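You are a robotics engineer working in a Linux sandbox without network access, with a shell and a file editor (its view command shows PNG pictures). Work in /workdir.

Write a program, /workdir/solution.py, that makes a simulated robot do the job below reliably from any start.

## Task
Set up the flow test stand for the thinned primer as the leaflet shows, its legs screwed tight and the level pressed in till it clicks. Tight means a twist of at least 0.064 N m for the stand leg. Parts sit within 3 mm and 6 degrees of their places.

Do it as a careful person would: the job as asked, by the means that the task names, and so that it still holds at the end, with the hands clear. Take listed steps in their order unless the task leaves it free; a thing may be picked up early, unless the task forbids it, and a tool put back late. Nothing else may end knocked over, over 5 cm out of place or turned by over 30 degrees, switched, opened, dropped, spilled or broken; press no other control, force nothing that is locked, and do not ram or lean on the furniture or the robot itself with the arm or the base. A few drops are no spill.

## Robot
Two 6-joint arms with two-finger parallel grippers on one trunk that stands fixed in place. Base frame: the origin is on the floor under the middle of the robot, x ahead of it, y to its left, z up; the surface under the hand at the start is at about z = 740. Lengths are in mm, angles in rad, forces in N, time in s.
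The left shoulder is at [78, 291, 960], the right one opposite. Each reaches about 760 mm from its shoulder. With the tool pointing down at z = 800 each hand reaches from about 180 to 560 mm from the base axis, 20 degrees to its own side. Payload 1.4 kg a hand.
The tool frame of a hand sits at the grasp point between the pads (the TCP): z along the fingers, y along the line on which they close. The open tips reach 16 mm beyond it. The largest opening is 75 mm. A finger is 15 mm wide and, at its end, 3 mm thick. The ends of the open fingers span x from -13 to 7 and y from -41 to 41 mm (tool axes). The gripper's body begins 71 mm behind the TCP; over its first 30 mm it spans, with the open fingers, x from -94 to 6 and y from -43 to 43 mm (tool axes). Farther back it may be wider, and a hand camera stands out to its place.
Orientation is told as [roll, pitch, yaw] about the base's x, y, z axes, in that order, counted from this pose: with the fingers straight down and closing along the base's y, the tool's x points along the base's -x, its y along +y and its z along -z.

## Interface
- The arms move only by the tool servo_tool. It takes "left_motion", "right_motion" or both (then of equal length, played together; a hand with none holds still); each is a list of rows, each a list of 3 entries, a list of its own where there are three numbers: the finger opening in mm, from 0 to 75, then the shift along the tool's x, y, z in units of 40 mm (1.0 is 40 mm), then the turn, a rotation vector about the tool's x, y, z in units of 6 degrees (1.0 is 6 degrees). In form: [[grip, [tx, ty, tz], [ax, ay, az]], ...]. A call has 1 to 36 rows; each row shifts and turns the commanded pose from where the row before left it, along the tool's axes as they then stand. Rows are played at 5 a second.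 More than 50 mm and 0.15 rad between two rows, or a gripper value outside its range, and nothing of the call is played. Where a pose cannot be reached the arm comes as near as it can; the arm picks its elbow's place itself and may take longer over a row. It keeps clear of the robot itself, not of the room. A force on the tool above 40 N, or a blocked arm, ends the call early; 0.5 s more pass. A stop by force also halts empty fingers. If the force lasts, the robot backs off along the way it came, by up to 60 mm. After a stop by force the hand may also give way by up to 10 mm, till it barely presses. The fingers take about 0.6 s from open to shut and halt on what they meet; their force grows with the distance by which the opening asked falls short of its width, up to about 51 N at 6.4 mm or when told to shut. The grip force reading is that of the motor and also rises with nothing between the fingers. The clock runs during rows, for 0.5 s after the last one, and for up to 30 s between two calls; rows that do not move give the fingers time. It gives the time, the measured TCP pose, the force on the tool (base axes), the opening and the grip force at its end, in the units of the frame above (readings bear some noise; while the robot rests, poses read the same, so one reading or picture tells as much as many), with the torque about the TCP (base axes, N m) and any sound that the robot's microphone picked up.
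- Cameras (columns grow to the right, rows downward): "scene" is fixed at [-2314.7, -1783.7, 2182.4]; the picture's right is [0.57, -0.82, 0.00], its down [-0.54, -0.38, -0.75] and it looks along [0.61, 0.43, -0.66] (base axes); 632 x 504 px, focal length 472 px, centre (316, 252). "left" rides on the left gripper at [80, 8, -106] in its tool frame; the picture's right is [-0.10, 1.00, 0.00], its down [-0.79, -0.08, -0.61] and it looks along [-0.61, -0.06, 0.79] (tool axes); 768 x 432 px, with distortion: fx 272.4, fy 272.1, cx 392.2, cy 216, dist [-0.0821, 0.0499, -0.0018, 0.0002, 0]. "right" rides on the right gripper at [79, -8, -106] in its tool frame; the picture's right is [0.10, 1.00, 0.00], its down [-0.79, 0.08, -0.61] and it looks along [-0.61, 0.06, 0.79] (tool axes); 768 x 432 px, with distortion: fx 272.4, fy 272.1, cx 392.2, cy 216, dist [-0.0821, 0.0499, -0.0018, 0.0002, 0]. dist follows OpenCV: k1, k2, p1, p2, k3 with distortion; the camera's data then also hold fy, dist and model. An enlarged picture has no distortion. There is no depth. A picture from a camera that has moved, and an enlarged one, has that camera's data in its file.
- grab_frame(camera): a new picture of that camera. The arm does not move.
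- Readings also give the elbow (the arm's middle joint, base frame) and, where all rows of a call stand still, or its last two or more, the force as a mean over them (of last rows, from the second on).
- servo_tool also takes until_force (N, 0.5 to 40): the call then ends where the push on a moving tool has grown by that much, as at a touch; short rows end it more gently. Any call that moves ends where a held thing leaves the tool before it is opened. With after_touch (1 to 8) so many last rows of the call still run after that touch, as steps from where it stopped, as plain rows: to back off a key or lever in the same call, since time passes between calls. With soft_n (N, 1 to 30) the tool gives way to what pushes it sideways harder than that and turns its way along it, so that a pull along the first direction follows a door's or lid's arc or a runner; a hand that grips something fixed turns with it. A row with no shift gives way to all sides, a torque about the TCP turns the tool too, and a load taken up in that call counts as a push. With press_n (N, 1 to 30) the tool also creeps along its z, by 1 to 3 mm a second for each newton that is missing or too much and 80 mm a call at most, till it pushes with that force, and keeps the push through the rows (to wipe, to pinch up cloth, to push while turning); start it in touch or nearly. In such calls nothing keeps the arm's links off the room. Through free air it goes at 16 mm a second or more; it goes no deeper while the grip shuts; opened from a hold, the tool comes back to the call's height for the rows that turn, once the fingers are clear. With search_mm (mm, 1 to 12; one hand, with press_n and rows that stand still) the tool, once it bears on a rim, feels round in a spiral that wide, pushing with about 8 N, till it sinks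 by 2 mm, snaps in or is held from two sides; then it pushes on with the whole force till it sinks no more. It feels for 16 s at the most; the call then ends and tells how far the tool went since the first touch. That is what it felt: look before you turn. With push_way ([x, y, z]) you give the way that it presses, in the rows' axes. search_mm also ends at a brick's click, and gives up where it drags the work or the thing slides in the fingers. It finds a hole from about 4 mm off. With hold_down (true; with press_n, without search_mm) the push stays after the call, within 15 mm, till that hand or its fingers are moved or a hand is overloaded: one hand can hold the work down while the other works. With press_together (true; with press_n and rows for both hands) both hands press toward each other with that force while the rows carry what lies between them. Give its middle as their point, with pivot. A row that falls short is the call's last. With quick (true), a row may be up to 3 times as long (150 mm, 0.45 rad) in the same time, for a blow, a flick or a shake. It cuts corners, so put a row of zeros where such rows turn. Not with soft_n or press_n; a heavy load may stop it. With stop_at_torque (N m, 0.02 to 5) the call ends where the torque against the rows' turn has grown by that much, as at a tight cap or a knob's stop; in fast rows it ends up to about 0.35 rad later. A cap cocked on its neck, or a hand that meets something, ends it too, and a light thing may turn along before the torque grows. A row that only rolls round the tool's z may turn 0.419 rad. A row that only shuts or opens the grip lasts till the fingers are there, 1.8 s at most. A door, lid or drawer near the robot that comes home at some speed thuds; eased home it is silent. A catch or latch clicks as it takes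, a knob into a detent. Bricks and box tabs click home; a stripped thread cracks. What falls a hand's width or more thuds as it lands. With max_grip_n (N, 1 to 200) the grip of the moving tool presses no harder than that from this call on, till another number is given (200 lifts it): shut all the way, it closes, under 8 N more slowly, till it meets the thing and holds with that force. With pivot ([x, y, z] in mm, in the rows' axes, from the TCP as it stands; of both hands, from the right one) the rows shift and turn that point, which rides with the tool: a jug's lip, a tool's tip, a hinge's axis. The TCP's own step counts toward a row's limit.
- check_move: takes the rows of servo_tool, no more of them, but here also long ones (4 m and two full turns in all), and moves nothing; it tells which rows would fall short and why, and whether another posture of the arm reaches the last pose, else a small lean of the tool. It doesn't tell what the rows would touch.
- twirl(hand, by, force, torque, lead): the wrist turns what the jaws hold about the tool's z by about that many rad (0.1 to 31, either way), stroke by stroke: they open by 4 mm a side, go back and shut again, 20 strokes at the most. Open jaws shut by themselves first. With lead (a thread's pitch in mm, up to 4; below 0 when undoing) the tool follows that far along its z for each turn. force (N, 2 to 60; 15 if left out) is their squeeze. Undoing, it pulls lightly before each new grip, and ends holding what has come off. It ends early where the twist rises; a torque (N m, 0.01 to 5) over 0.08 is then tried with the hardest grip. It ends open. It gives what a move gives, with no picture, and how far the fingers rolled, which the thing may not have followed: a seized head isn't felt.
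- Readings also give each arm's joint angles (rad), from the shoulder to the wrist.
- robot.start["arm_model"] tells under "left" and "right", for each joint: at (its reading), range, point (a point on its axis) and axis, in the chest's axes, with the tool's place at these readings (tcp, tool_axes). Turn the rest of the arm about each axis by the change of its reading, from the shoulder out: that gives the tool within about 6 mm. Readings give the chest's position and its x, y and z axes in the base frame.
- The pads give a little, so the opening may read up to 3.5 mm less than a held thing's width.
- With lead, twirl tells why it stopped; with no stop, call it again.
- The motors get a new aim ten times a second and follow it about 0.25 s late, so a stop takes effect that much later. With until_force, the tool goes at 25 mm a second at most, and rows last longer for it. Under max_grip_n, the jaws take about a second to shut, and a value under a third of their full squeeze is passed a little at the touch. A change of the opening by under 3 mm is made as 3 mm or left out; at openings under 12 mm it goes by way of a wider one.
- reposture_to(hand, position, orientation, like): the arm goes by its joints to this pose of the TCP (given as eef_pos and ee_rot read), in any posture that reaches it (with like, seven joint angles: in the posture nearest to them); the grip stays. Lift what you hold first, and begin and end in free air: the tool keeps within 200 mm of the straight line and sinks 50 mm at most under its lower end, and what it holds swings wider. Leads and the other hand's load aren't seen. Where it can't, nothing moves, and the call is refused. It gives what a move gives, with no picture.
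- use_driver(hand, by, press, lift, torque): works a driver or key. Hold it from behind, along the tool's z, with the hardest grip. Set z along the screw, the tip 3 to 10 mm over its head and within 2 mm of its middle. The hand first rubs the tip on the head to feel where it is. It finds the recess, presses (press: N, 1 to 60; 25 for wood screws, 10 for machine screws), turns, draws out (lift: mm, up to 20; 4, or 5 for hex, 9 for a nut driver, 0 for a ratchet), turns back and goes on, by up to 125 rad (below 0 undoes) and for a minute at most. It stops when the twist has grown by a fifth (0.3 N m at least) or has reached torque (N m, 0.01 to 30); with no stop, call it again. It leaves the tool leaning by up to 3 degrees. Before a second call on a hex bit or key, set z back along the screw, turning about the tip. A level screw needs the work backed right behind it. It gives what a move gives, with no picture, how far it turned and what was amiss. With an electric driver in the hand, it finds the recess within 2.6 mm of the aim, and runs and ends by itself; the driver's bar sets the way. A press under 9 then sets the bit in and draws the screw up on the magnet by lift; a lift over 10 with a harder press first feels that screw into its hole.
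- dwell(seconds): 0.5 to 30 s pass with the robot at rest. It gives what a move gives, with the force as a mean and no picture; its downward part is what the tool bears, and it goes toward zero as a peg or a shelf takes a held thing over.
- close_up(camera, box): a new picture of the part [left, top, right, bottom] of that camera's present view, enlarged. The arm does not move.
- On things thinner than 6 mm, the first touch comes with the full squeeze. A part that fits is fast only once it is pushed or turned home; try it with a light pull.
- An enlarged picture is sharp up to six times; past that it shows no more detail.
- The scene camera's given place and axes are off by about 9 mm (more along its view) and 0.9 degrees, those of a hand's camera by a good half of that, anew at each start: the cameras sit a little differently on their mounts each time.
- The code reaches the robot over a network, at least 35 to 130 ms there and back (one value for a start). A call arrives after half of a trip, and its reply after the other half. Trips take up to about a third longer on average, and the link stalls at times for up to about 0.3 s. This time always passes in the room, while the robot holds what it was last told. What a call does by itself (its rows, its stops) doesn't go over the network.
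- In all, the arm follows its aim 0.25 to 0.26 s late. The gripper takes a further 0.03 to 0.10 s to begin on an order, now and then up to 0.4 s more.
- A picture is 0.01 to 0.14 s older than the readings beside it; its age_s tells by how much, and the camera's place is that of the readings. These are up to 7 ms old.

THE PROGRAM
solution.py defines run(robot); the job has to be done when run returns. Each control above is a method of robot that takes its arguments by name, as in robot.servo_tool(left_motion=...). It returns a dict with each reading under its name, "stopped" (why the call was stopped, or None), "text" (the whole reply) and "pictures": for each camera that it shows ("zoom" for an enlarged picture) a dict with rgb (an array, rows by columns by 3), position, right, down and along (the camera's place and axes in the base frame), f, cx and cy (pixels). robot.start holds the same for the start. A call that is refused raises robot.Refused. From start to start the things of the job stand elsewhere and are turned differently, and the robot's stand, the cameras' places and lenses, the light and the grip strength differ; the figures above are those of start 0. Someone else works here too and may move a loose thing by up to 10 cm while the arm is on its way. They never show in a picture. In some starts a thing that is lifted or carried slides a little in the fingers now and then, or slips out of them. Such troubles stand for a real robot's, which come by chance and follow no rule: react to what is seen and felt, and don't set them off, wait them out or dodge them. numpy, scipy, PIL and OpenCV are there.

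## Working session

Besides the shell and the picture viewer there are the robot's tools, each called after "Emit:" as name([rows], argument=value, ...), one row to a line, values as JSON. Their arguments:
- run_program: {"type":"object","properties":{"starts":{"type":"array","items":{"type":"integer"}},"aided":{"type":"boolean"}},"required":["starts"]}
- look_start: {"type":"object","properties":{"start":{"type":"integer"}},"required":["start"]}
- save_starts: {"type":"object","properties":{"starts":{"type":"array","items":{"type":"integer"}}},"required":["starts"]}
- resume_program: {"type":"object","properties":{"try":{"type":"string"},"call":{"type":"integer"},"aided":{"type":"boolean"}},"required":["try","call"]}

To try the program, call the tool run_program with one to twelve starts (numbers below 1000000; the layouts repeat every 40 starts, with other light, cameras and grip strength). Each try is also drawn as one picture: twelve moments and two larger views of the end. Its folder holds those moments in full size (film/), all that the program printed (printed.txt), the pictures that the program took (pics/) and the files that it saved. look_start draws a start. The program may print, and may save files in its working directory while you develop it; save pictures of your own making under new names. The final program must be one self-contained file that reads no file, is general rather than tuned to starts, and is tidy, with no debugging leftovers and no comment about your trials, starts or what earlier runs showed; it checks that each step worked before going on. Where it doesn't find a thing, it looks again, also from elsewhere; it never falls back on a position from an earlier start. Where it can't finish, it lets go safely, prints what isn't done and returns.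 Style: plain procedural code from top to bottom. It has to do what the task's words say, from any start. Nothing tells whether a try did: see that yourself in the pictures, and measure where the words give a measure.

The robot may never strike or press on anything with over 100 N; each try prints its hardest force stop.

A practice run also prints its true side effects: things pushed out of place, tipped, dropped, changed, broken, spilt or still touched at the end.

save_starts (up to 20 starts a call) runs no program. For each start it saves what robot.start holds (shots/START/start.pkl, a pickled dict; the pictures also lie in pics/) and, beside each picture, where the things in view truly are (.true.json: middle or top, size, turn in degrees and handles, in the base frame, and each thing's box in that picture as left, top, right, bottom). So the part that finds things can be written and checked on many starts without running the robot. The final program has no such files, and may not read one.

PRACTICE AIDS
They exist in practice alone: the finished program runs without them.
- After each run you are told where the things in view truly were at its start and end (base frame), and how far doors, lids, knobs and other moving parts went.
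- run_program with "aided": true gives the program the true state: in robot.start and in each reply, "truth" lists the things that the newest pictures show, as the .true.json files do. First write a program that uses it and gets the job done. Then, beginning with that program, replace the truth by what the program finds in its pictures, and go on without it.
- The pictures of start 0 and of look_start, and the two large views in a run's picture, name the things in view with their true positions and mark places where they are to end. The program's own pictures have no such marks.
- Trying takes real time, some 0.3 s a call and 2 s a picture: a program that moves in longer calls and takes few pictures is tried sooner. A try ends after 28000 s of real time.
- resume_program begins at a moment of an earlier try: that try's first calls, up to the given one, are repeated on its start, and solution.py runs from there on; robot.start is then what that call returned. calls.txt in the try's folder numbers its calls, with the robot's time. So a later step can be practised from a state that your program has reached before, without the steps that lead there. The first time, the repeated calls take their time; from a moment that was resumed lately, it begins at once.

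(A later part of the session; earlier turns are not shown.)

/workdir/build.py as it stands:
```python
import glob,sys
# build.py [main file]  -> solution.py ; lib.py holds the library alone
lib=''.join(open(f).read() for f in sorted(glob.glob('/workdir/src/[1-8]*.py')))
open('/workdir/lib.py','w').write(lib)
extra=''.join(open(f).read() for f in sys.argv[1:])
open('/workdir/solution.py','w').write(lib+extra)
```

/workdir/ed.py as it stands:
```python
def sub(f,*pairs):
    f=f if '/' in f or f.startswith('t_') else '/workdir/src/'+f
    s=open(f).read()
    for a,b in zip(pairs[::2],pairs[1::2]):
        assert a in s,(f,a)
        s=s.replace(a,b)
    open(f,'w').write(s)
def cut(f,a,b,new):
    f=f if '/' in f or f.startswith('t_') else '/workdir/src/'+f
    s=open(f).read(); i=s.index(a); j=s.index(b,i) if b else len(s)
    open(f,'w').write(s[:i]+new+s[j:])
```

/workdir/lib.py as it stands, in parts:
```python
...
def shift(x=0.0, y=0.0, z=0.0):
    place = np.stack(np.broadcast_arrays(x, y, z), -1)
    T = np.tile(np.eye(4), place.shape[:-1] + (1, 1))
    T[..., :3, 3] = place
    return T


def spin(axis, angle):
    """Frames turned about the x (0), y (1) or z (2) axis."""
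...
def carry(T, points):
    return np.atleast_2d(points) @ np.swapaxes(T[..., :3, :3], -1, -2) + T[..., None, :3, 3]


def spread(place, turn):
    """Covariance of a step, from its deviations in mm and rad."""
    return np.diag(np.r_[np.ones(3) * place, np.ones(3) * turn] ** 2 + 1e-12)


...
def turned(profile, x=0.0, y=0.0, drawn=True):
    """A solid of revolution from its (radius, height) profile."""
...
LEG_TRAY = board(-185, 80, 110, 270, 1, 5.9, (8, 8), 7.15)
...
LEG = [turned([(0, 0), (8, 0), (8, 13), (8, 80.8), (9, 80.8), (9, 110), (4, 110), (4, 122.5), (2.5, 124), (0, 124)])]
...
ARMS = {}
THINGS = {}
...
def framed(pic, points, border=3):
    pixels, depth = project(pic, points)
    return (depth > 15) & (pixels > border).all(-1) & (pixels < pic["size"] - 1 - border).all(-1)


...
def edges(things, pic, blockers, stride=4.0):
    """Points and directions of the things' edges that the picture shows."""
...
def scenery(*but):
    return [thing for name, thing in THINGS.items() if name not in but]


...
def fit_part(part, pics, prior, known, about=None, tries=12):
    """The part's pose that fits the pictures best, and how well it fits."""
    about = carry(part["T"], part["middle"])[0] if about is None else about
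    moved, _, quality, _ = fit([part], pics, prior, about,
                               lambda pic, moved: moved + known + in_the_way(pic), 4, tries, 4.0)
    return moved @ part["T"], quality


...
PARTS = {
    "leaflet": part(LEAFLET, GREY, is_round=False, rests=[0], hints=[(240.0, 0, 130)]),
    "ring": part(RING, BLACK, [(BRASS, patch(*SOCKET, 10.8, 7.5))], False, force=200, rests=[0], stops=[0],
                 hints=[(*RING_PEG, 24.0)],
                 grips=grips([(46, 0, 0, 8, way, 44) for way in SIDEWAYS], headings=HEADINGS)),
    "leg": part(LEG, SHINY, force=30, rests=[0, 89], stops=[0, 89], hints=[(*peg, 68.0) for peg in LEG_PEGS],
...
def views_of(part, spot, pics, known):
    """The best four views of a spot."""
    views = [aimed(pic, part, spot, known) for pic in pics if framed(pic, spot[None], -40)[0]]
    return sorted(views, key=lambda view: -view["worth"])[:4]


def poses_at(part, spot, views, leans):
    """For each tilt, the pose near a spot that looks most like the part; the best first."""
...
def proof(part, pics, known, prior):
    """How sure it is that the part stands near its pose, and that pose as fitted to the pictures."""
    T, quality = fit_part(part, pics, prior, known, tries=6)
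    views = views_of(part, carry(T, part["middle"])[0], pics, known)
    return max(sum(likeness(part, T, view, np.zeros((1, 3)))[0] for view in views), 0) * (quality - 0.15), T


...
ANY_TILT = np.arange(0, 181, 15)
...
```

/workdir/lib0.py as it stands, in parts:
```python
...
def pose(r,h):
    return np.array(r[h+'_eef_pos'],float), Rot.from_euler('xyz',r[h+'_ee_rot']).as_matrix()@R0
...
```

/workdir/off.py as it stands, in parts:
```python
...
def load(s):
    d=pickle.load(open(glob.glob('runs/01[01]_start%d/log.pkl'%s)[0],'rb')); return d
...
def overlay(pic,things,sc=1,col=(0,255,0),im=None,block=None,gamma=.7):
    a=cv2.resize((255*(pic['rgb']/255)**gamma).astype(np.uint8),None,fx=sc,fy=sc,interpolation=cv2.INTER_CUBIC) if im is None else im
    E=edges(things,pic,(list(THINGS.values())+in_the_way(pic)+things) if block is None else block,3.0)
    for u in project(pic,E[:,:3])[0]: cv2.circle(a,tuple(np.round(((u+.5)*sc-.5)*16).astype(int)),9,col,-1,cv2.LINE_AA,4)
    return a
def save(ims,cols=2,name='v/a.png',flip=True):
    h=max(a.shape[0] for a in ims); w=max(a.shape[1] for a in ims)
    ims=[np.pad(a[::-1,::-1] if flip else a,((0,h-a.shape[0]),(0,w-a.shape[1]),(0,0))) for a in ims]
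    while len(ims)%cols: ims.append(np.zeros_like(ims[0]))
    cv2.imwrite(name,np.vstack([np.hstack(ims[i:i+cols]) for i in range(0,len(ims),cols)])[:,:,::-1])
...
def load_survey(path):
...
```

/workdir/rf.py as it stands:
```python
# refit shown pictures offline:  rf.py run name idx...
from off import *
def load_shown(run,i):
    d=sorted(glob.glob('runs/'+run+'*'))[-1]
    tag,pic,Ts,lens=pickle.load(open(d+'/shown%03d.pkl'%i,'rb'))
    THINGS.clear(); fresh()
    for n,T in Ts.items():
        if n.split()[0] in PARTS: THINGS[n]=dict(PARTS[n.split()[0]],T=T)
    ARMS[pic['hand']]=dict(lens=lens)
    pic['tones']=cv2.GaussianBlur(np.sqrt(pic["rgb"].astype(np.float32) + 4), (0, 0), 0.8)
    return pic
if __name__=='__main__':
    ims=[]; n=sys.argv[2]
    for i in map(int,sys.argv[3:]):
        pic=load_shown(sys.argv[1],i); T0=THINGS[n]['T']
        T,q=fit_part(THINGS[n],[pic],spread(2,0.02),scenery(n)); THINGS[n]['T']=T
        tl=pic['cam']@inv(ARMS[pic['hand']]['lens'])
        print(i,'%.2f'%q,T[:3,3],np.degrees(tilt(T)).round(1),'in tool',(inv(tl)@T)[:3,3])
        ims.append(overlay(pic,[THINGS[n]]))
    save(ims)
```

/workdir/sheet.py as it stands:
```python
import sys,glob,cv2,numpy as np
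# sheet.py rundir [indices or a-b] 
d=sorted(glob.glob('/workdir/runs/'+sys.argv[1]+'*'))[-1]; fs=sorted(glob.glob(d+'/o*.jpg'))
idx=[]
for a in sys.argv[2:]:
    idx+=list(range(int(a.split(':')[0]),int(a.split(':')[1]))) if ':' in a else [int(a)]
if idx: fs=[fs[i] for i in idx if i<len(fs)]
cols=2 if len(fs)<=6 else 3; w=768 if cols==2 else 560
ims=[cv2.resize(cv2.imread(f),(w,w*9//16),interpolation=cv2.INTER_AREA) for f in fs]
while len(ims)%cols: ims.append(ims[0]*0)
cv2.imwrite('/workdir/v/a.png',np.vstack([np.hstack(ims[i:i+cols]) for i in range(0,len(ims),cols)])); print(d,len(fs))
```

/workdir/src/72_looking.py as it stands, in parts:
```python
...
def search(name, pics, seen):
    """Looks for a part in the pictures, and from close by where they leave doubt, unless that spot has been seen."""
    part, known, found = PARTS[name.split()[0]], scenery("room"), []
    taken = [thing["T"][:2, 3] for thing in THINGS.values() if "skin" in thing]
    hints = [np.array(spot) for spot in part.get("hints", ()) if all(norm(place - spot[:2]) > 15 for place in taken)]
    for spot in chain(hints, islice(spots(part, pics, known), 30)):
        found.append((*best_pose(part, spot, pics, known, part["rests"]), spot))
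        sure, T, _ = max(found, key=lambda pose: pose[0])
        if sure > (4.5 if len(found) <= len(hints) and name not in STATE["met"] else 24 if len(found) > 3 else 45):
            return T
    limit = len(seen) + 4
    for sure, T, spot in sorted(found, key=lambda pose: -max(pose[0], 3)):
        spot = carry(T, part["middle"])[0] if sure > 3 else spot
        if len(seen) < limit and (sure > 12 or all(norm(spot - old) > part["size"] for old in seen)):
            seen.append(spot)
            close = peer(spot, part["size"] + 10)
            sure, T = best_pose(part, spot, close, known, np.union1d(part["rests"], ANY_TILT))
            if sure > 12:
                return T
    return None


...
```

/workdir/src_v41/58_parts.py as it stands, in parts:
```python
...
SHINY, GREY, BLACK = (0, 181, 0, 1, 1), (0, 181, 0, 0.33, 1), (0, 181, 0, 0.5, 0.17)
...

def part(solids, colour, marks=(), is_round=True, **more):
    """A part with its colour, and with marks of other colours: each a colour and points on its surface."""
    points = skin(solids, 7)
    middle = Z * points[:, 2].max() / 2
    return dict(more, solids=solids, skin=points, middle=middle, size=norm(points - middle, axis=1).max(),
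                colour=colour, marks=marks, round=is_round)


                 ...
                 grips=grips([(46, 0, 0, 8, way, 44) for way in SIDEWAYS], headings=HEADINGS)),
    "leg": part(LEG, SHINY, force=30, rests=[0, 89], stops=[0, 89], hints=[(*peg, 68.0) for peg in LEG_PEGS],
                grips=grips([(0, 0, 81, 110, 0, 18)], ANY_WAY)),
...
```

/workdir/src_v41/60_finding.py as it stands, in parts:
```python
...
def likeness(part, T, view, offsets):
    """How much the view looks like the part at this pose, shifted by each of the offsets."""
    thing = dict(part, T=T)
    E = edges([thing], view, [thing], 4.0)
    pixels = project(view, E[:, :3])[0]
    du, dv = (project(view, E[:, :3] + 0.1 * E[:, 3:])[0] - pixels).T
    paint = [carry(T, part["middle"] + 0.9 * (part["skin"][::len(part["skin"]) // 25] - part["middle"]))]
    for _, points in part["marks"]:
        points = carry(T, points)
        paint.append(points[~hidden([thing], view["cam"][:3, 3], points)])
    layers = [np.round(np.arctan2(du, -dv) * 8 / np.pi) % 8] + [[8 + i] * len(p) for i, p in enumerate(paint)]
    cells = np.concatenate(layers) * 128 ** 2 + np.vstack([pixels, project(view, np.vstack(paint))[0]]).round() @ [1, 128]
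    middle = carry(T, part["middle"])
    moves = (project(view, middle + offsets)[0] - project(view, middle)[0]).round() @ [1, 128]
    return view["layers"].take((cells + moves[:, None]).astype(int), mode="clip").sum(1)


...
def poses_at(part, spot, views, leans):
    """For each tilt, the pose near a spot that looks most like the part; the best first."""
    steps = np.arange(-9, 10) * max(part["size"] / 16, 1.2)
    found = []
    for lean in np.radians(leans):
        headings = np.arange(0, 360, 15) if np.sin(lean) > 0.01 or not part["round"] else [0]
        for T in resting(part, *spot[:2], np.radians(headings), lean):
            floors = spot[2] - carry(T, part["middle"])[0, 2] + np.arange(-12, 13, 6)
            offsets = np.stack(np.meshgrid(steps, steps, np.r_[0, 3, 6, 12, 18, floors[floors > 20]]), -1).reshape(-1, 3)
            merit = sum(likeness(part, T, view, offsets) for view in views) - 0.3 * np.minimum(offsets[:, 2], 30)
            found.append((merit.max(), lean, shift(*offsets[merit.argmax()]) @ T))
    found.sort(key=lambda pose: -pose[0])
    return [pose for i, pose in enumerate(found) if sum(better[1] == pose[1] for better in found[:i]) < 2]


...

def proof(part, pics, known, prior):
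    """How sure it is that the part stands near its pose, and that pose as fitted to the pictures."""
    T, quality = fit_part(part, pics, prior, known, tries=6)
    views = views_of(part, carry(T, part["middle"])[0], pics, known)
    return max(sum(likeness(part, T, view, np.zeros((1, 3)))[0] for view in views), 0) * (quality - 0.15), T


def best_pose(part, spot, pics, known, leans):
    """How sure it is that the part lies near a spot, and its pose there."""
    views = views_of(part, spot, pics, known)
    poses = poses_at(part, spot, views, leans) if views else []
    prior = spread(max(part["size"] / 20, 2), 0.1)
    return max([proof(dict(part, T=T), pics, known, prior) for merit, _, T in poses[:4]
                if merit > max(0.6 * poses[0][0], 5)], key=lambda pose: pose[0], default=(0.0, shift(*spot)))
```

View /workdir/v/a.png

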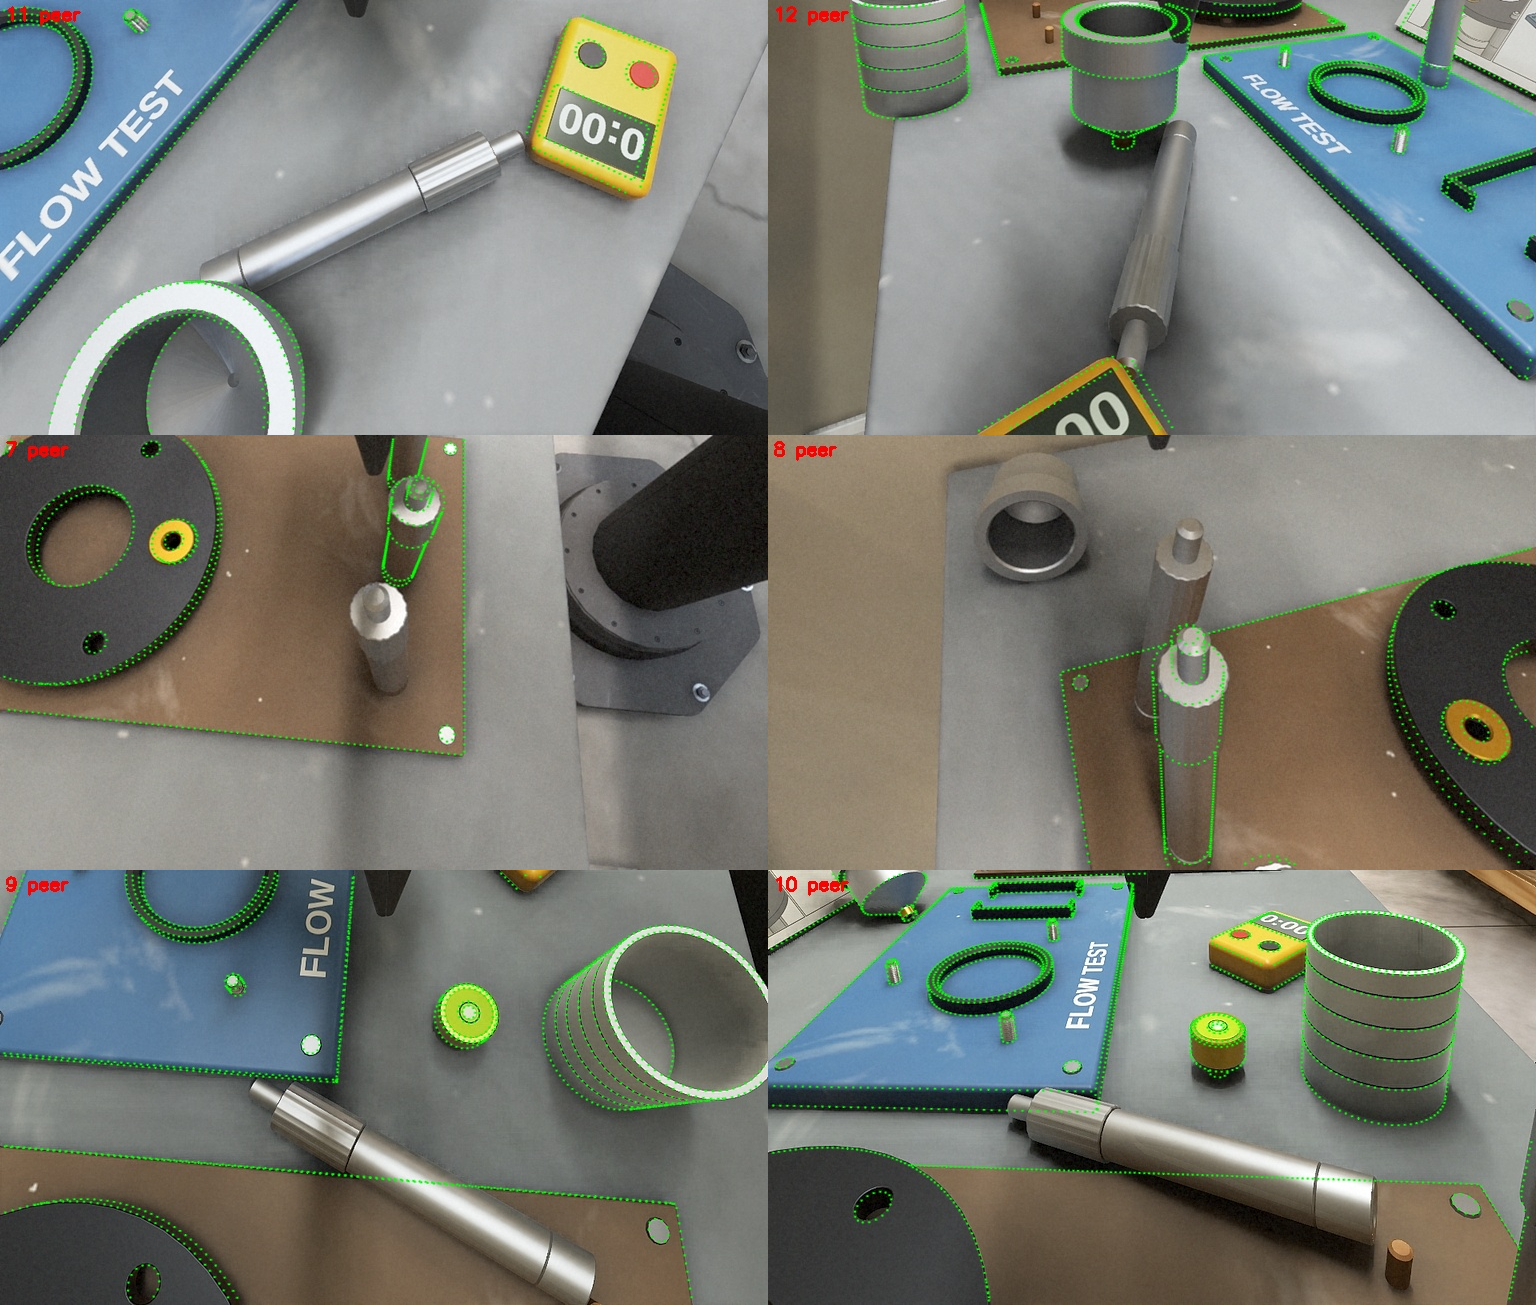

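```bash
cd /workdir; cat > lt.py <<'EOF'
from off import *
from rf import load_shown
CASES={'043_start5':(-145,-48,9),'043_start17':(-145,233,68),'043_start18':(-90,108,13),'041_start0':(37,16,74)}
import re
def peers(run):
    """(spot, [indices]) of all peers"""
    tags=[pickle.load(open(f,'rb'))[0] for f in sorted(glob.glob('runs/%s/shown*.pkl'%run))[:70]]
    idx=[i for i,t in enumerate(tags) if t=='peer']
    return [idx[i:i+2] for i in range(0,len(idx)-1,2)]
def load_pair(run,pair):
    lens={}; pics=[]
    for i in pair:
        pics.append(load_shown(run,i)); lens[pics[-1]['hand']]=ARMS[pics[-1]['hand']]
    ARMS.update(lens); THINGS['leg tray']=dict(solids=LEG_TRAY,T=np.eye(4),fixed=True,board=True)
    return pics
if __name__=='__main__':
  P=PARTS['leg']
  for run,pair,spot in (('043_start5',[11,12],(-140,-51,11)),('043_start17',[7,8],(-145,232,69)),('043_start18',[9,10],(-82,84,12))):
    pics=load_pair(run,pair); known=scenery('room'); spot=np.array(spot,float)
    t=time.time(); views=views_of(P,spot,pics,known); poses=poses_at(P,spot,views,np.union1d(P['rests'],ANY_TILT)); print(run,'%.1fs'%(time.time()-t))
    for m,lean,T in poses[:4]:
        T2,q=fit_part(dict(P,T=T),pics,spread(3,0.1),known,tries=6); s,_=proof(dict(P,T=T),pics,known,spread(3,0.1))
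        print('  %.1f'%m,np.degrees(lean),carry(T,P['middle'])[0],T[:3,2],'->',carry(T2,P['middle'])[0],T2[:3,2],'q %.2f sure %.1f'%(q,s))
EOF
python3 build.py; python3 lt.py
```

```text
043_start5 0.7s
  22.6 89.0 [-143.91  -51.      9.08] [-0.5  -0.87  0.02] -> [-143.18  -48.43   12.09] [-0.5  -0.86  0.02] q 0.42 sure 4.7
  22.2 90.0 [-143.91  -51.      9.  ] [-0.5  -0.87  0.  ] -> [-143.11  -49.02    8.57] [-0.5  -0.86  0.02] q 0.38 sure 4.1
  19.2 119.99999999999999 [-143.91  -35.37   33.71] [ 0.43  0.75 -0.5 ] -> [-143.91  -35.53   31.82] [ 0.46  0.74 -0.49] q 0.18 sure 0.5
  18.2 119.99999999999999 [-163.44  -31.46   33.71] [ 0.22  0.84 -0.5 ] -> [-166.17  -31.35   36.52] [ 0.23  0.83 -0.5 ] q 0.14 sure -0.4
043_start17 0.8s
  24.4 14.999999999999998 [-137.19  243.72   67.96] [-0.   -0.26  0.97] -> [-140.79  240.29   68.91] [ 0.03 -0.27  0.96] q 0.23 sure 1.0
  19.6 14.999999999999998 [-145.    212.46   61.96] [0.13 0.22 0.97] -> [-143.61  217.87   60.51] [0.08 0.17 0.98] q 0.31 sure 3.4
  18.8 180.0 [-141.09  220.28   62.  ] [ 0.  0. -1.] -> [-142.65  221.95   60.59] [-0.01 -0.01 -1.  ] q 0.18 sure 1.1
  18.8 0.0 [-141.09  220.28   62.  ] [0. 0. 1.] -> [-140.46  221.15   65.06] [0.02 0.11 0.99] q 0.24 sure 3.0
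043_start18 0.7s
  16.3 180.0 [-105.44   64.46   62.  ] [ 0.  0. -1.] -> [-105.31   62.32   61.45] [-0.07 -0.07 -1.  ] q 0.15 sure 0.3
  15.5 165.0 [-66.37  52.74  60.53] [ 0.    0.26 -0.97] -> [-58.22  54.43  61.59] [ 0.04  0.33 -0.94] q 0.16 sure -0.2
  14.8 165.0 [-70.28 111.35  60.53] [ 0.07 -0.25 -0.97] -> [-69.5  111.44  61.49] [ 0.19 -0.11 -0.98] q 0.15 sure -0.0
  14.3 14.999999999999998 [-62.46  56.65  61.96] [ 0.13 -0.22  0.97] -> [-58.92  57.43  63.27] [ 0.02 -0.34  0.94] q 0.17 sure 0.1
```

```bash
cd /workdir; cat > /tmp/q.py <<'EOF'
import sys; sys.path.insert(0,'/workdir')
from lt import *
P=PARTS['leg']; ims=[]; TT={}
for run,pair,mid,hs in (('043_start5',[11,12],(-145,-48,9),[240]),('043_start17',[7,8],(-145,233,68),[None]),('043_start18',[9,10],(-90,108,13),range(-70,-20,5))):
    pics=load_pair(run,pair); known=scenery('room'); best=(0,)
    for h in hs:
        T=shift(*mid)@(np.eye(4) if h is None else spin(2,np.radians(h))@spin(1,np.radians(91)))@shift(*-P['middle'])
        T2,q=fit_part(dict(P,T=T),pics,spread(2,0.05),known,tries=12)
        if q>best[0]: best=(q,T2)
    q,T=best; TT[run]=T; print(run,q,carry(T,P['middle']),T[:3,2],proof(dict(P,T=T),pics,known,spread(1,0.01))[0])
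    ims+=[overlay(p,[dict(P,T=T)])[60:400,100:700] for p in pics]
TT['041_start0']=shift(37,16,12)
pickle.dump(TT,open('/tmp/legtruth.pkl','wb'))
save(ims)
EOF
python3 /tmp/q.py
```

```text
043_start5 0.42729604 [[-143.97  -48.46    8.23]] [-0.5  -0.86  0.01] 4.7107997
043_start17 0.1428859 [[-141.15  231.17   66.55]] [-0.03 -0.01  1.  ] -0.044769403
043_start18 0.3946795 [[-90.53 106.78  12.5 ]] [ 0.93 -0.37 -0.06] 5.9803934
```

View /workdir/v/a.png

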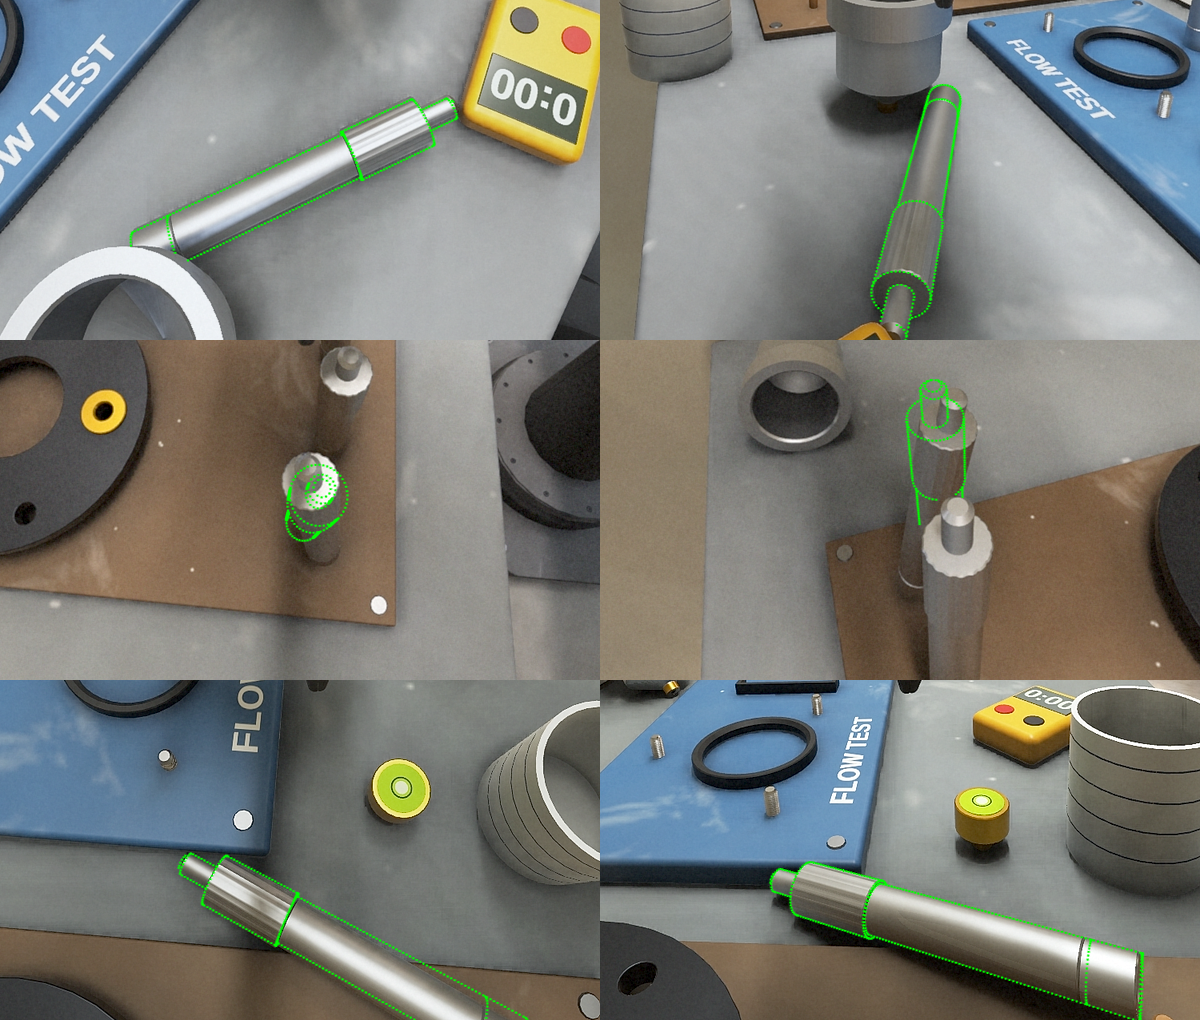

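```bash
cd /workdir; cat > /tmp/q.py <<'EOF'
import sys; sys.path.insert(0,'/workdir')
from lt import *
P=PARTS['leg']; ims=[]
pics=load_pair('043_start17',[7,8]); known=scenery('room')
T2,q=fit_part(dict(P,T=shift(-150,240,6)),pics,spread(2,0.03),known,tries=12); print(q,T2[:3,3],T2[:3,2],proof(dict(P,T=T2),pics,known,spread(1,0.01))[0])
TT=pickle.load(open('/tmp/legtruth.pkl','rb')); TT['043_start17']=shift(-150,240,6); pickle.dump(TT,open('/tmp/legtruth.pkl','wb'))
for f in sorted(glob.glob('runs/043_start17/survey_*.pkl'),key=lambda f:int(f.split('_')[-1][:-4])):
    pics=load_survey(f[5:]); THINGS.pop('leg 3',None); known=scenery('room'); o=[]
    for T in (shift(-150,240,6),shift(-145,233,6)):
        T2,q=fit_part(dict(P,T=T),pics,spread(2,0.03),known); o+=['%.2f'%q,T2[:3,3],'%.1f'%proof(dict(P,T=T2),pics,known,spread(1,0.01))[0]]
    print(f[-12:],*o)
    if not ims: ims=[overlay(p,[dict(P,T=shift(-150,240,6))]) for p in pics if framed(p,np.array([[-150,240,60.]]))[0]][:4]
save(ims)
EOF
python3 /tmp/q.py
```

```text
0.097710125 [-149.04  239.53    5.08] [0.02 0.01 1.  ] -0.0
rvey_154.pkl 0.12 [-148.52  237.35    5.43] -0.4 0.15 [-145.4   235.98    5.25] -0.0
rvey_205.pkl 0.13 [-148.96  238.31    6.82] -0.3 0.19 [-148.16  238.18    4.95] 1.5
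rvey_264.pkl 0.14 [-149.75  239.02    7.32] -0.1 0.40 [-150.21  240.52    7.51] 16.8
rvey_323.pkl 0.10 [-149.3  239.7    6.8] -0.2 0.38 [-150.24  240.14    7.16] 15.9
rvey_380.pkl 0.14 [-148.56  238.17    6.13] -0.0 0.16 [-145.24  236.21    5.51] 0.4
rvey_430.pkl 0.16 [-149.2   238.91    6.47] 0.1 0.42 [-150.11  240.46    7.11] 19.3
rvey_490.pkl 0.13 [-148.39  238.38    6.44] -0.2 0.39 [-149.96  240.52    7.28] 16.1
rvey_547.pkl 0.11 [-149.11  237.84    6.36] -0.3 0.12 [-145.08  234.55    5.86] -0.4
rvey_597.pkl 0.14 [-148.59  238.36    6.14] -0.1 0.18 [-148.03  238.33    5.33] 1.4
rvey_648.pkl 0.11 [-147.74  237.2     5.72] -0.1 0.13 [-144.46  235.38    4.75] -0.2
rvey_706.pkl 0.10 [-148.38  237.      5.43] -0.4 0.16 [-145.88  236.86    5.84] 0.2
rvey_765.pkl 0.15 [-149.7   239.16    7.2 ] -0.0 0.21 [-148.6   238.42    5.41] 2.3
rvey_815.pkl 0.13 [-148.17  237.83    5.66] -0.2 0.40 [-150.04  240.21    7.09] 16.0
rvey_866.pkl 0.07 [-149.2   239.61    5.46] -0.0 0.15 [-145.    236.27    5.06] -0.0
rvey_924.pkl 0.14 [-149.16  238.67    6.65] -0.0 0.31 [-146.78  237.22    6.91] 14.3
rvey_983.pkl 0.16 [-148.53  238.53    5.04] 0.3 0.43 [-150.3   240.47    7.18] 18.7
```

View /workdir/v/a.png

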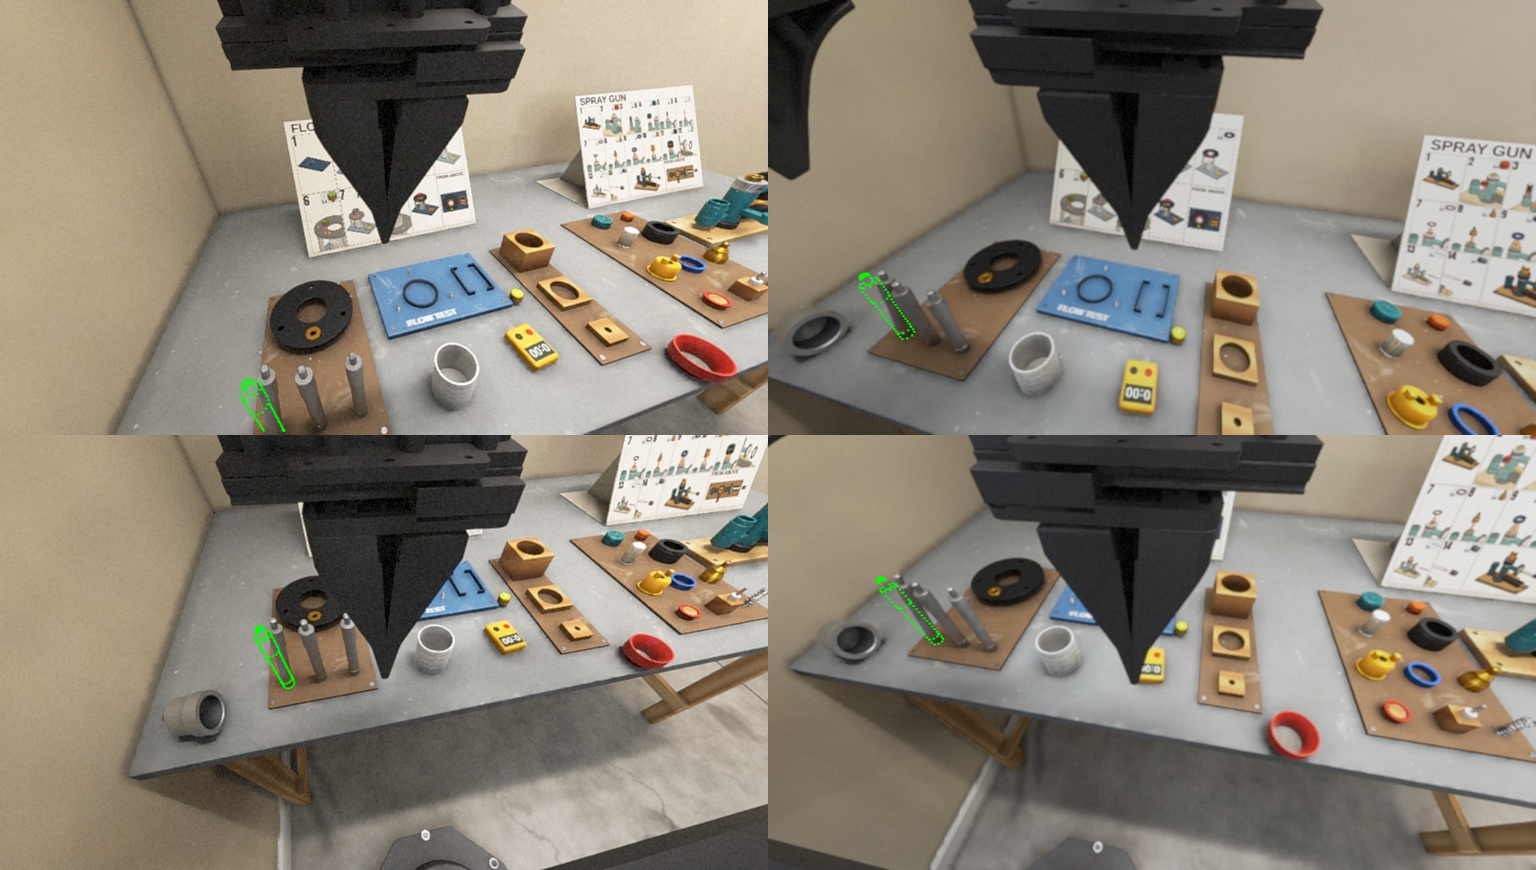

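```bash
cd /workdir; ls runs/043_start17/film/ runs/043_start17 | head -30 | tr '\n' ' '; python3 sheet.py 043_start17 3 4 5 6
```

```text
runs/043_start17: calls.txt cp_30.pkl film film.png log.txt o000.jpg o001.jpg o002.jpg o003.jpg o004.jpg o005.jpg o006.jpg o007.jpg o008.jpg o009.jpg o010.jpg o011.jpg o012.jpg o013.jpg o014.jpg o015.jpg o016.jpg o017.jpg o018.jpg o019.jpg o020.jpg o021.jpg o022.jpg o023.jpg /workdir/runs/043_start17 4
```

View /workdir/v/a.png

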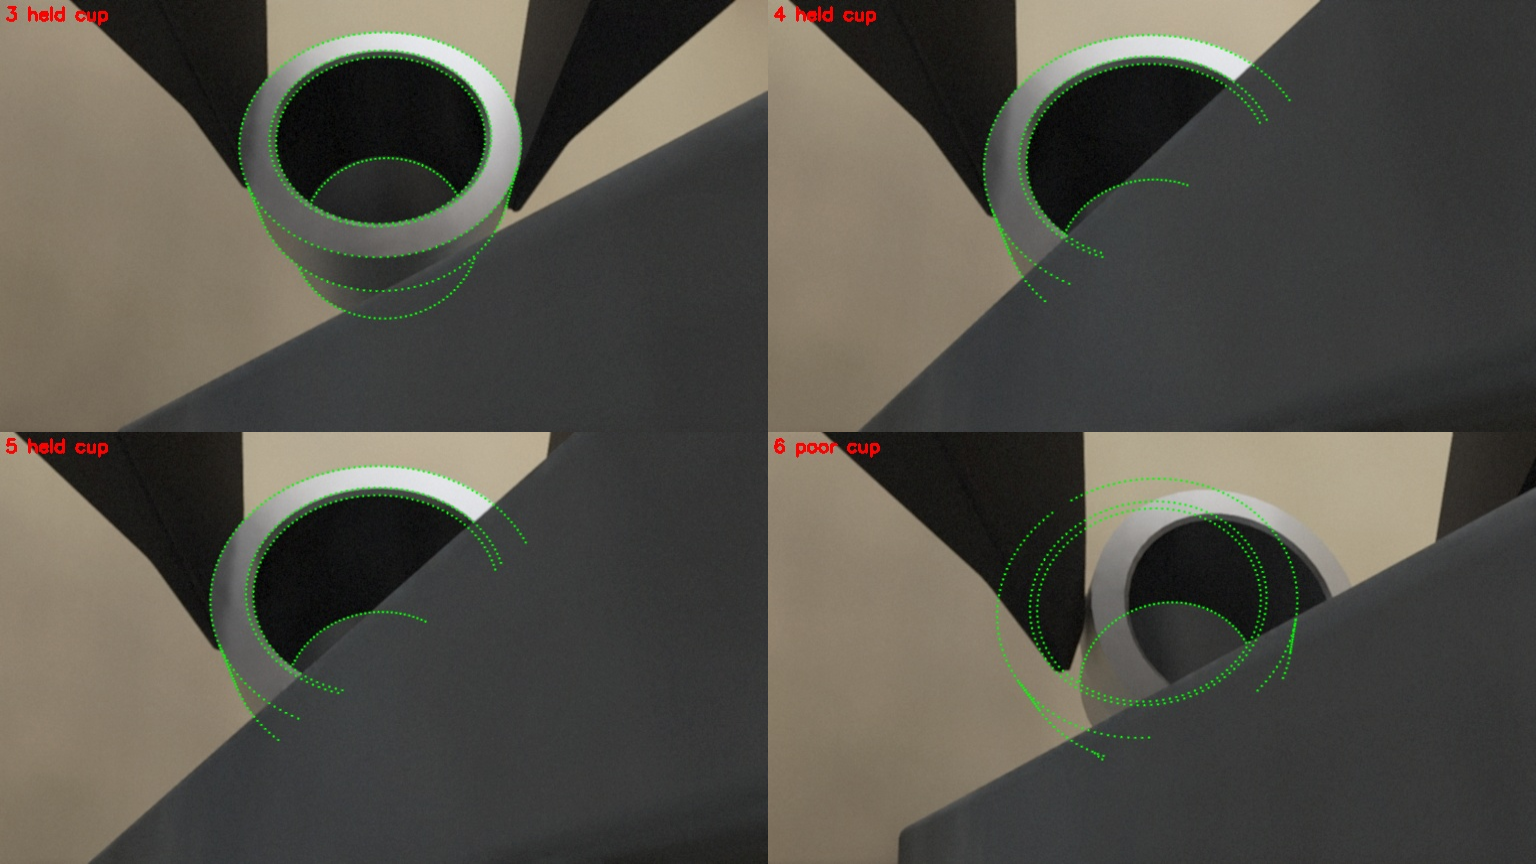

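```bash
cd /workdir; cat > tmp_a.py <<'EOF'
from ed import *
sub('60_finding.py',
'''    E = edges([thing], view, [thing], 4.0)
''','''    E = np.vstack([edges([thing], view, [thing], 4.0), edges([dict(solids=part["streaks"], T=T)], view, [], 4.0)])
''',
'np.arange(0, 360, 15) if np.sin(lean) > 0.01 or not part["round"] else [0]',
'np.linspace(0, 360, 1 + int(max(24, 0.7 * part["size"]) * (np.sin(lean) if part["round"] else 1)), False)')
sub('58_parts.py','marks=(), is_round=True, **more','marks=(), is_round=True, streaks=(), **more',
'colour=colour, marks=marks, round=is_round)','colour=colour, marks=marks, round=is_round, streaks=streaks)',
'"leg": part(LEG, SHINY, force=30,','"leg": part(LEG, SHINY, streaks=[turned([(r, 3), (r, 108)]) for r in (1.7, 5)], force=30,')
EOF
python3 tmp_a.py; python3 build.py; python3 lt.py
```

```text
043_start5 1.3s
  48.2 90.0 [-143.91  -51.      9.  ] [-0.54 -0.84  0.  ] -> [-143.18  -48.43   12.09] [-0.5  -0.86  0.02] q 0.42 sure 12.3
  47.6 89.0 [-143.91  -51.      9.08] [-0.54 -0.84  0.02] -> [-143.02  -48.67    9.73] [-0.51 -0.86  0.08] q 0.39 sure 10.7
  46.1 119.99999999999999 [-147.81  -39.28   36.71] [ 0.47  0.73 -0.5 ] -> [-147.06  -40.53   35.07] [ 0.46  0.74 -0.5 ] q 0.18 sure 1.0
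  44.0 105.00000000000001 [-143.91  -47.09   21.12] [ 0.5   0.82 -0.26] -> [-141.58  -45.5    14.  ] [ 0.49  0.85 -0.21] q 0.22 sure 1.4
043_start17 1.6s
  42.3 180.0 [-141.09  224.19   68.  ] [ 0.  0. -1.] -> [-139.85  222.53   68.67] [-0.01 -0.11 -0.99] q 0.20 sure 2.2
  39.9 0.0 [-141.09  224.19   74.  ] [0. 0. 1.] -> [-141.69  224.2    73.39] [ 0.02 -0.07  1.  ] q 0.15 sure 3.8
  32.1 14.999999999999998 [-141.09  216.37   61.96] [0.13 0.22 0.97] -> [-142.95  218.63   64.67] [0.07 0.17 0.98] q 0.32 sure 5.4
  31.5 165.0 [-141.09  216.37   60.53] [-0.13 -0.22 -0.97] -> [-140.51  214.97   58.22] [-0.08 -0.16 -0.98] q 0.29 sure 2.9
043_start18 1.4s
  44.1 89.0 [-85.91 107.44  12.08] [-0.91  0.42  0.02] -> [-88.31 109.64  14.42] [-0.94  0.35  0.02] q 0.20 sure 2.3
  43.7 90.0 [-85.91 107.44  12.  ] [-0.91  0.42  0.  ] -> [-88.65 109.17  13.8 ] [-0.93  0.36  0.03] q 0.20 sure 2.3
  43.6 59.99999999999999 [-58.56  56.65  37.93] [-0.07  0.86  0.5 ] -> [-57.23  57.69  37.61] [-0.05  0.85  0.52] q 0.18 sure 0.0
  39.8 14.999999999999998 [-62.46  56.65  61.96] [ 0.13 -0.22  0.97] -> [-58.02  57.21  62.26] [-0.02 -0.27  0.96] q 0.19 sure -0.7
```

```bash
cd /workdir; cat > tmp_a.py <<'EOF'
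from ed import *
sub('60_finding.py',
'''            found.append((merit.max(), lean, shift(*offsets[merit.argmax()]) @ T))
    found.sort(key=lambda pose: -pose[0])
    return [pose for i, pose in enumerate(found) if sum(better[1] == pose[1] for better in found[:i]) < 2]
''','''            found.append((merit.max(), shift(*offsets[merit.argmax()]) @ T))
    poses, axes = [], np.s_[:3, 2 * part["round"]:3]
    for merit, T in sorted(found, key=lambda pose: -pose[0]):
        if all(norm((T - better)[axes]) > 0.2 for _, better in poses):
            poses.append((merit, T))
    return poses
''',
'"""For each tilt, the pose near a spot that looks most like the part; the best first."""','"""The poses near a spot that look most like the part, no two of them turned alike; the best first."""',
'def proof(part, pics, known, prior):','def proof(part, pics, known, prior, tries):',
'fit_part(part, pics, prior, known, tries=6)','fit_part(part, pics, prior, known, tries=tries)',
'def best_pose(part, spot, pics, known, leans):','def best_pose(part, spot, pics, known, leans, effort):',
'known, prior) for merit, _, T in poses[:4]','known, prior, effort + 2) for merit, T in poses[:effort]')
sub('72_looking.py','part["rests"]), spot))','part["rests"], 4), spot))','ANY_TILT))','ANY_TILT), 16)')
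EOF
python3 tmp_a.py; python3 build.py; cat > /tmp/q.py <<'EOF'
import sys; sys.path.insert(0,'/workdir')
from lt import *
P=PARTS['leg']
TT=pickle.load(open('/tmp/legtruth.pkl','rb'))
pics=load_pair('043_start17',[7,8]); known=scenery('room')
T2,q=fit_part(dict(P,T=shift(-150,240,6)@spin(0,.11)@spin(1,.08)),pics,spread(2,0.03),known,tries=12); print(q,T2[:3,3],T2[:3,2],proof(dict(P,T=T2),pics,known,spread(1,0.01),6)[0])
TT['043_start17']=T2; pickle.dump(TT,open('/tmp/legtruth.pkl','wb'))
for run,pair,spot in (('043_start5',[11,12],(-140,-51,11)),('043_start17',[7,8],(-145,232,69)),('043_start18',[9,10],(-82,84,12))):
    pics=load_pair(run,pair); known=scenery('room'); spot=np.array(spot,float)
    t=time.time(); views=views_of(P,spot,pics,known); poses=poses_at(P,spot,views,np.union1d(P['rests'],ANY_TILT)); print(run,'%.1fs'%(time.time()-t),'true likeness',sum(likeness(P,TT[run],v,np.zeros((1,3))) for v in views))
    for m,T in poses[:16]:
        T2,q=fit_part(dict(P,T=T),pics,spread(3,0.1),known,tries=18); s,_=proof(dict(P,T=T2),pics,known,spread(.1,0.001),1)
        if q>.24 or T[:3,2]@TT[run][:3,2]>.97: print('  %.1f'%m,carry(T,P['middle'])[0],T[:3,2],'->',carry(T2,P['middle'])[0],T2[:3,2],'q %.2f sure %.1f'%(q,s))
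    print('%.1fs'%(time.time()-t))
EOF
python3 /tmp/q.py
```

```text
0.4210264 [-150.12  241.2     6.16] [ 0.1  -0.13  0.99] 8.439847
043_start5 1.4s true likeness [47.15]
  48.2 [-143.91  -51.      9.  ] [-0.54 -0.84  0.  ] -> [-143.18  -48.43   12.1 ] [-0.5  -0.86  0.02] q 0.42 sure 12.6
  41.4 [-151.72  -54.91   23.77] [-0.56 -0.79  0.26] -> [-150.6   -61.39   17.46] [-0.5  -0.86  0.14] q 0.25 sure 3.9
  39.6 [-167.35  -31.46   33.71] [ 0.21  0.84 -0.5 ] -> [-168.24  -31.72   35.41] [ 0.2   0.83 -0.52] q 0.24 sure 3.0
  37.9 [-143.91  -47.09    9.  ] [0.54 0.84 0.  ] -> [-143.74  -48.06    7.58] [ 0.51  0.86 -0.05] q 0.27 sure 4.7
  33.0 [-132.19  -27.56   60.53] [ 0.22  0.13 -0.97] -> [-135.04  -20.24   60.62] [ 0.22  0.15 -0.96] q 0.27 sure 2.9
  32.3 [-143.91  -51.     21.12] [-0.56 -0.79 -0.26] -> [-143.17  -48.41   12.26] [-0.5  -0.86  0.02] q 0.41 sure 12.4
3.9s
043_start17 1.9s true likeness [30.04]
  42.3 [-141.09  224.19   68.  ] [ 0.  0. -1.] -> [-140.1   224.1    68.31] [-0.01 -0.08 -1.  ] q 0.32 sure 6.2
  39.9 [-141.09  224.19   74.  ] [0. 0. 1.] -> [-139.97  222.59   71.83] [0.01 0.1  1.  ] q 0.26 sure 3.6
  32.1 [-141.09  216.37   61.96] [0.13 0.22 0.97] -> [-143.68  218.17   60.62] [0.08 0.16 0.98] q 0.30 sure 5.6
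  31.5 [-141.09  216.37   60.53] [-0.13 -0.22 -0.97] -> [-141.58  214.63   59.01] [-0.07 -0.15 -0.99] q 0.29 sure 1.9
  28.7 [-137.19  243.72   67.96] [-0.   -0.26  0.97] -> [-139.69  242.56   69.63] [ 0.01 -0.32  0.95] q 0.21 sure 1.3
4.0s
043_start18 1.5s true likeness [41.56]
  44.1 [-85.91 107.44  12.08] [-0.91  0.42  0.02] -> [-90.56 107.14  10.65] [-0.91  0.39  0.09] q 0.26 sure 5.0
  38.4 [-85.91 107.44  15.08] [ 0.91 -0.42  0.02] -> [-90.53 106.77  12.48] [ 0.93 -0.37 -0.06] q 0.39 sure 13.8
  35.1 [-82.   107.44  21.12] [ 0.81 -0.53 -0.26] -> [-80.68 108.49  18.09] [ 0.83 -0.5  -0.26] q 0.24 sure 3.2
3.9s
```

```bash
cd /workdir; cat > /tmp/q.py <<'EOF'
import sys; sys.path.insert(0,'/workdir')
from lt import *
P=PARTS['leg']
TT=pickle.load(open('/tmp/legtruth.pkl','rb'))
for run,pair,spot in (('043_start5',[11,12],(-140,-51,11)),('043_start17',[7,8],(-145,232,69)),('043_start18',[9,10],(-82,84,12))):
    pics=load_pair(run,pair); known=scenery('room'); spot=np.array(spot,float)
    views=views_of(P,spot,pics,known); poses=poses_at(P,spot,views,np.union1d(P['rests'],ANY_TILT))
    for pr,tries in (((3,.1),18),((3,.1),60),((6,.12),18),((6,.12),60),((6,.12),150)):
        t=time.time(); qs=[fit_part(dict(P,T=T),pics,spread(*pr),known,tries=tries)[1] for m,T in poses[:12]]
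        print(run,pr,tries,np.array(qs),'%.1fs'%(time.time()-t))
EOF
python3 /tmp/q.py
```

```text
043_start5 (3, 0.1) 18 [0.42 0.18 0.22 0.18 0.23 0.19 0.23 0.27 0.11 0.14 0.14 0.39] 1.0s
043_start5 (3, 0.1) 60 [0.43 0.18 0.22 0.17 0.28 0.15 0.23 0.27 0.12 0.15 0.27 0.41] 2.6s
043_start5 (6, 0.12) 18 [0.37 0.18 0.26 0.19 0.23 0.16 0.26 0.27 0.12 0.15 0.28 0.34] 1.1s
043_start5 (6, 0.12) 60 [0.42 0.18 0.27 0.22 0.33 0.16 0.26 0.27 0.13 0.14 0.22 0.41] 2.7s
043_start5 (6, 0.12) 150 [0.39 0.18 0.28 0.19 0.34 0.16 0.07 0.27 0.13 0.15 0.2  0.41] 6.3s
043_start17 (3, 0.1) 18 [0.35 0.25 0.3  0.18 0.06 0.21 0.04 0.13 0.12 0.11 0.28 0.14] 1.1s
043_start17 (3, 0.1) 60 [0.29 0.24 0.3  0.21 0.06 0.21 0.07 0.13 0.12 0.11 0.21 0.14] 2.4s
043_start17 (6, 0.12) 18 [0.25 0.25 0.22 0.19 0.11 0.2  0.05 0.16 0.13 0.11 0.35 0.17] 1.0s
043_start17 (6, 0.12) 60 [0.21 0.25 0.32 0.19 0.15 0.2  0.04 0.13 0.18 0.17 0.31 0.17] 2.4s
043_start17 (6, 0.12) 150 [0.37 0.31 0.31 0.23 0.1  0.2  0.08 0.16 0.18 0.11 0.31 0.19] 5.8s
043_start18 (3, 0.1) 18 [0.26 0.2  0.19 0.21 0.46 0.16 0.19 0.18 0.2  0.25 0.16 0.17] 1.2s
043_start18 (3, 0.1) 60 [0.21 0.17 0.19 0.21 0.39 0.16 0.21 0.17 0.16 0.24 0.18 0.14] 2.8s
043_start18 (6, 0.12) 18 [0.22 0.19 0.2  0.21 0.46 0.16 0.19 0.18 0.16 0.25 0.18 0.16] 1.1s
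043_start18 (6, 0.12) 60 [0.23 0.15 0.2  0.21 0.39 0.16 0.24 0.21 0.19 0.35 0.18 0.22] 2.6s
043_start18 (6, 0.12) 150 [0.26 0.18 0.19 0.21 0.46 0.16 0.22 0.22 0.2  0.34 0.17 0.22] 5.9s
```

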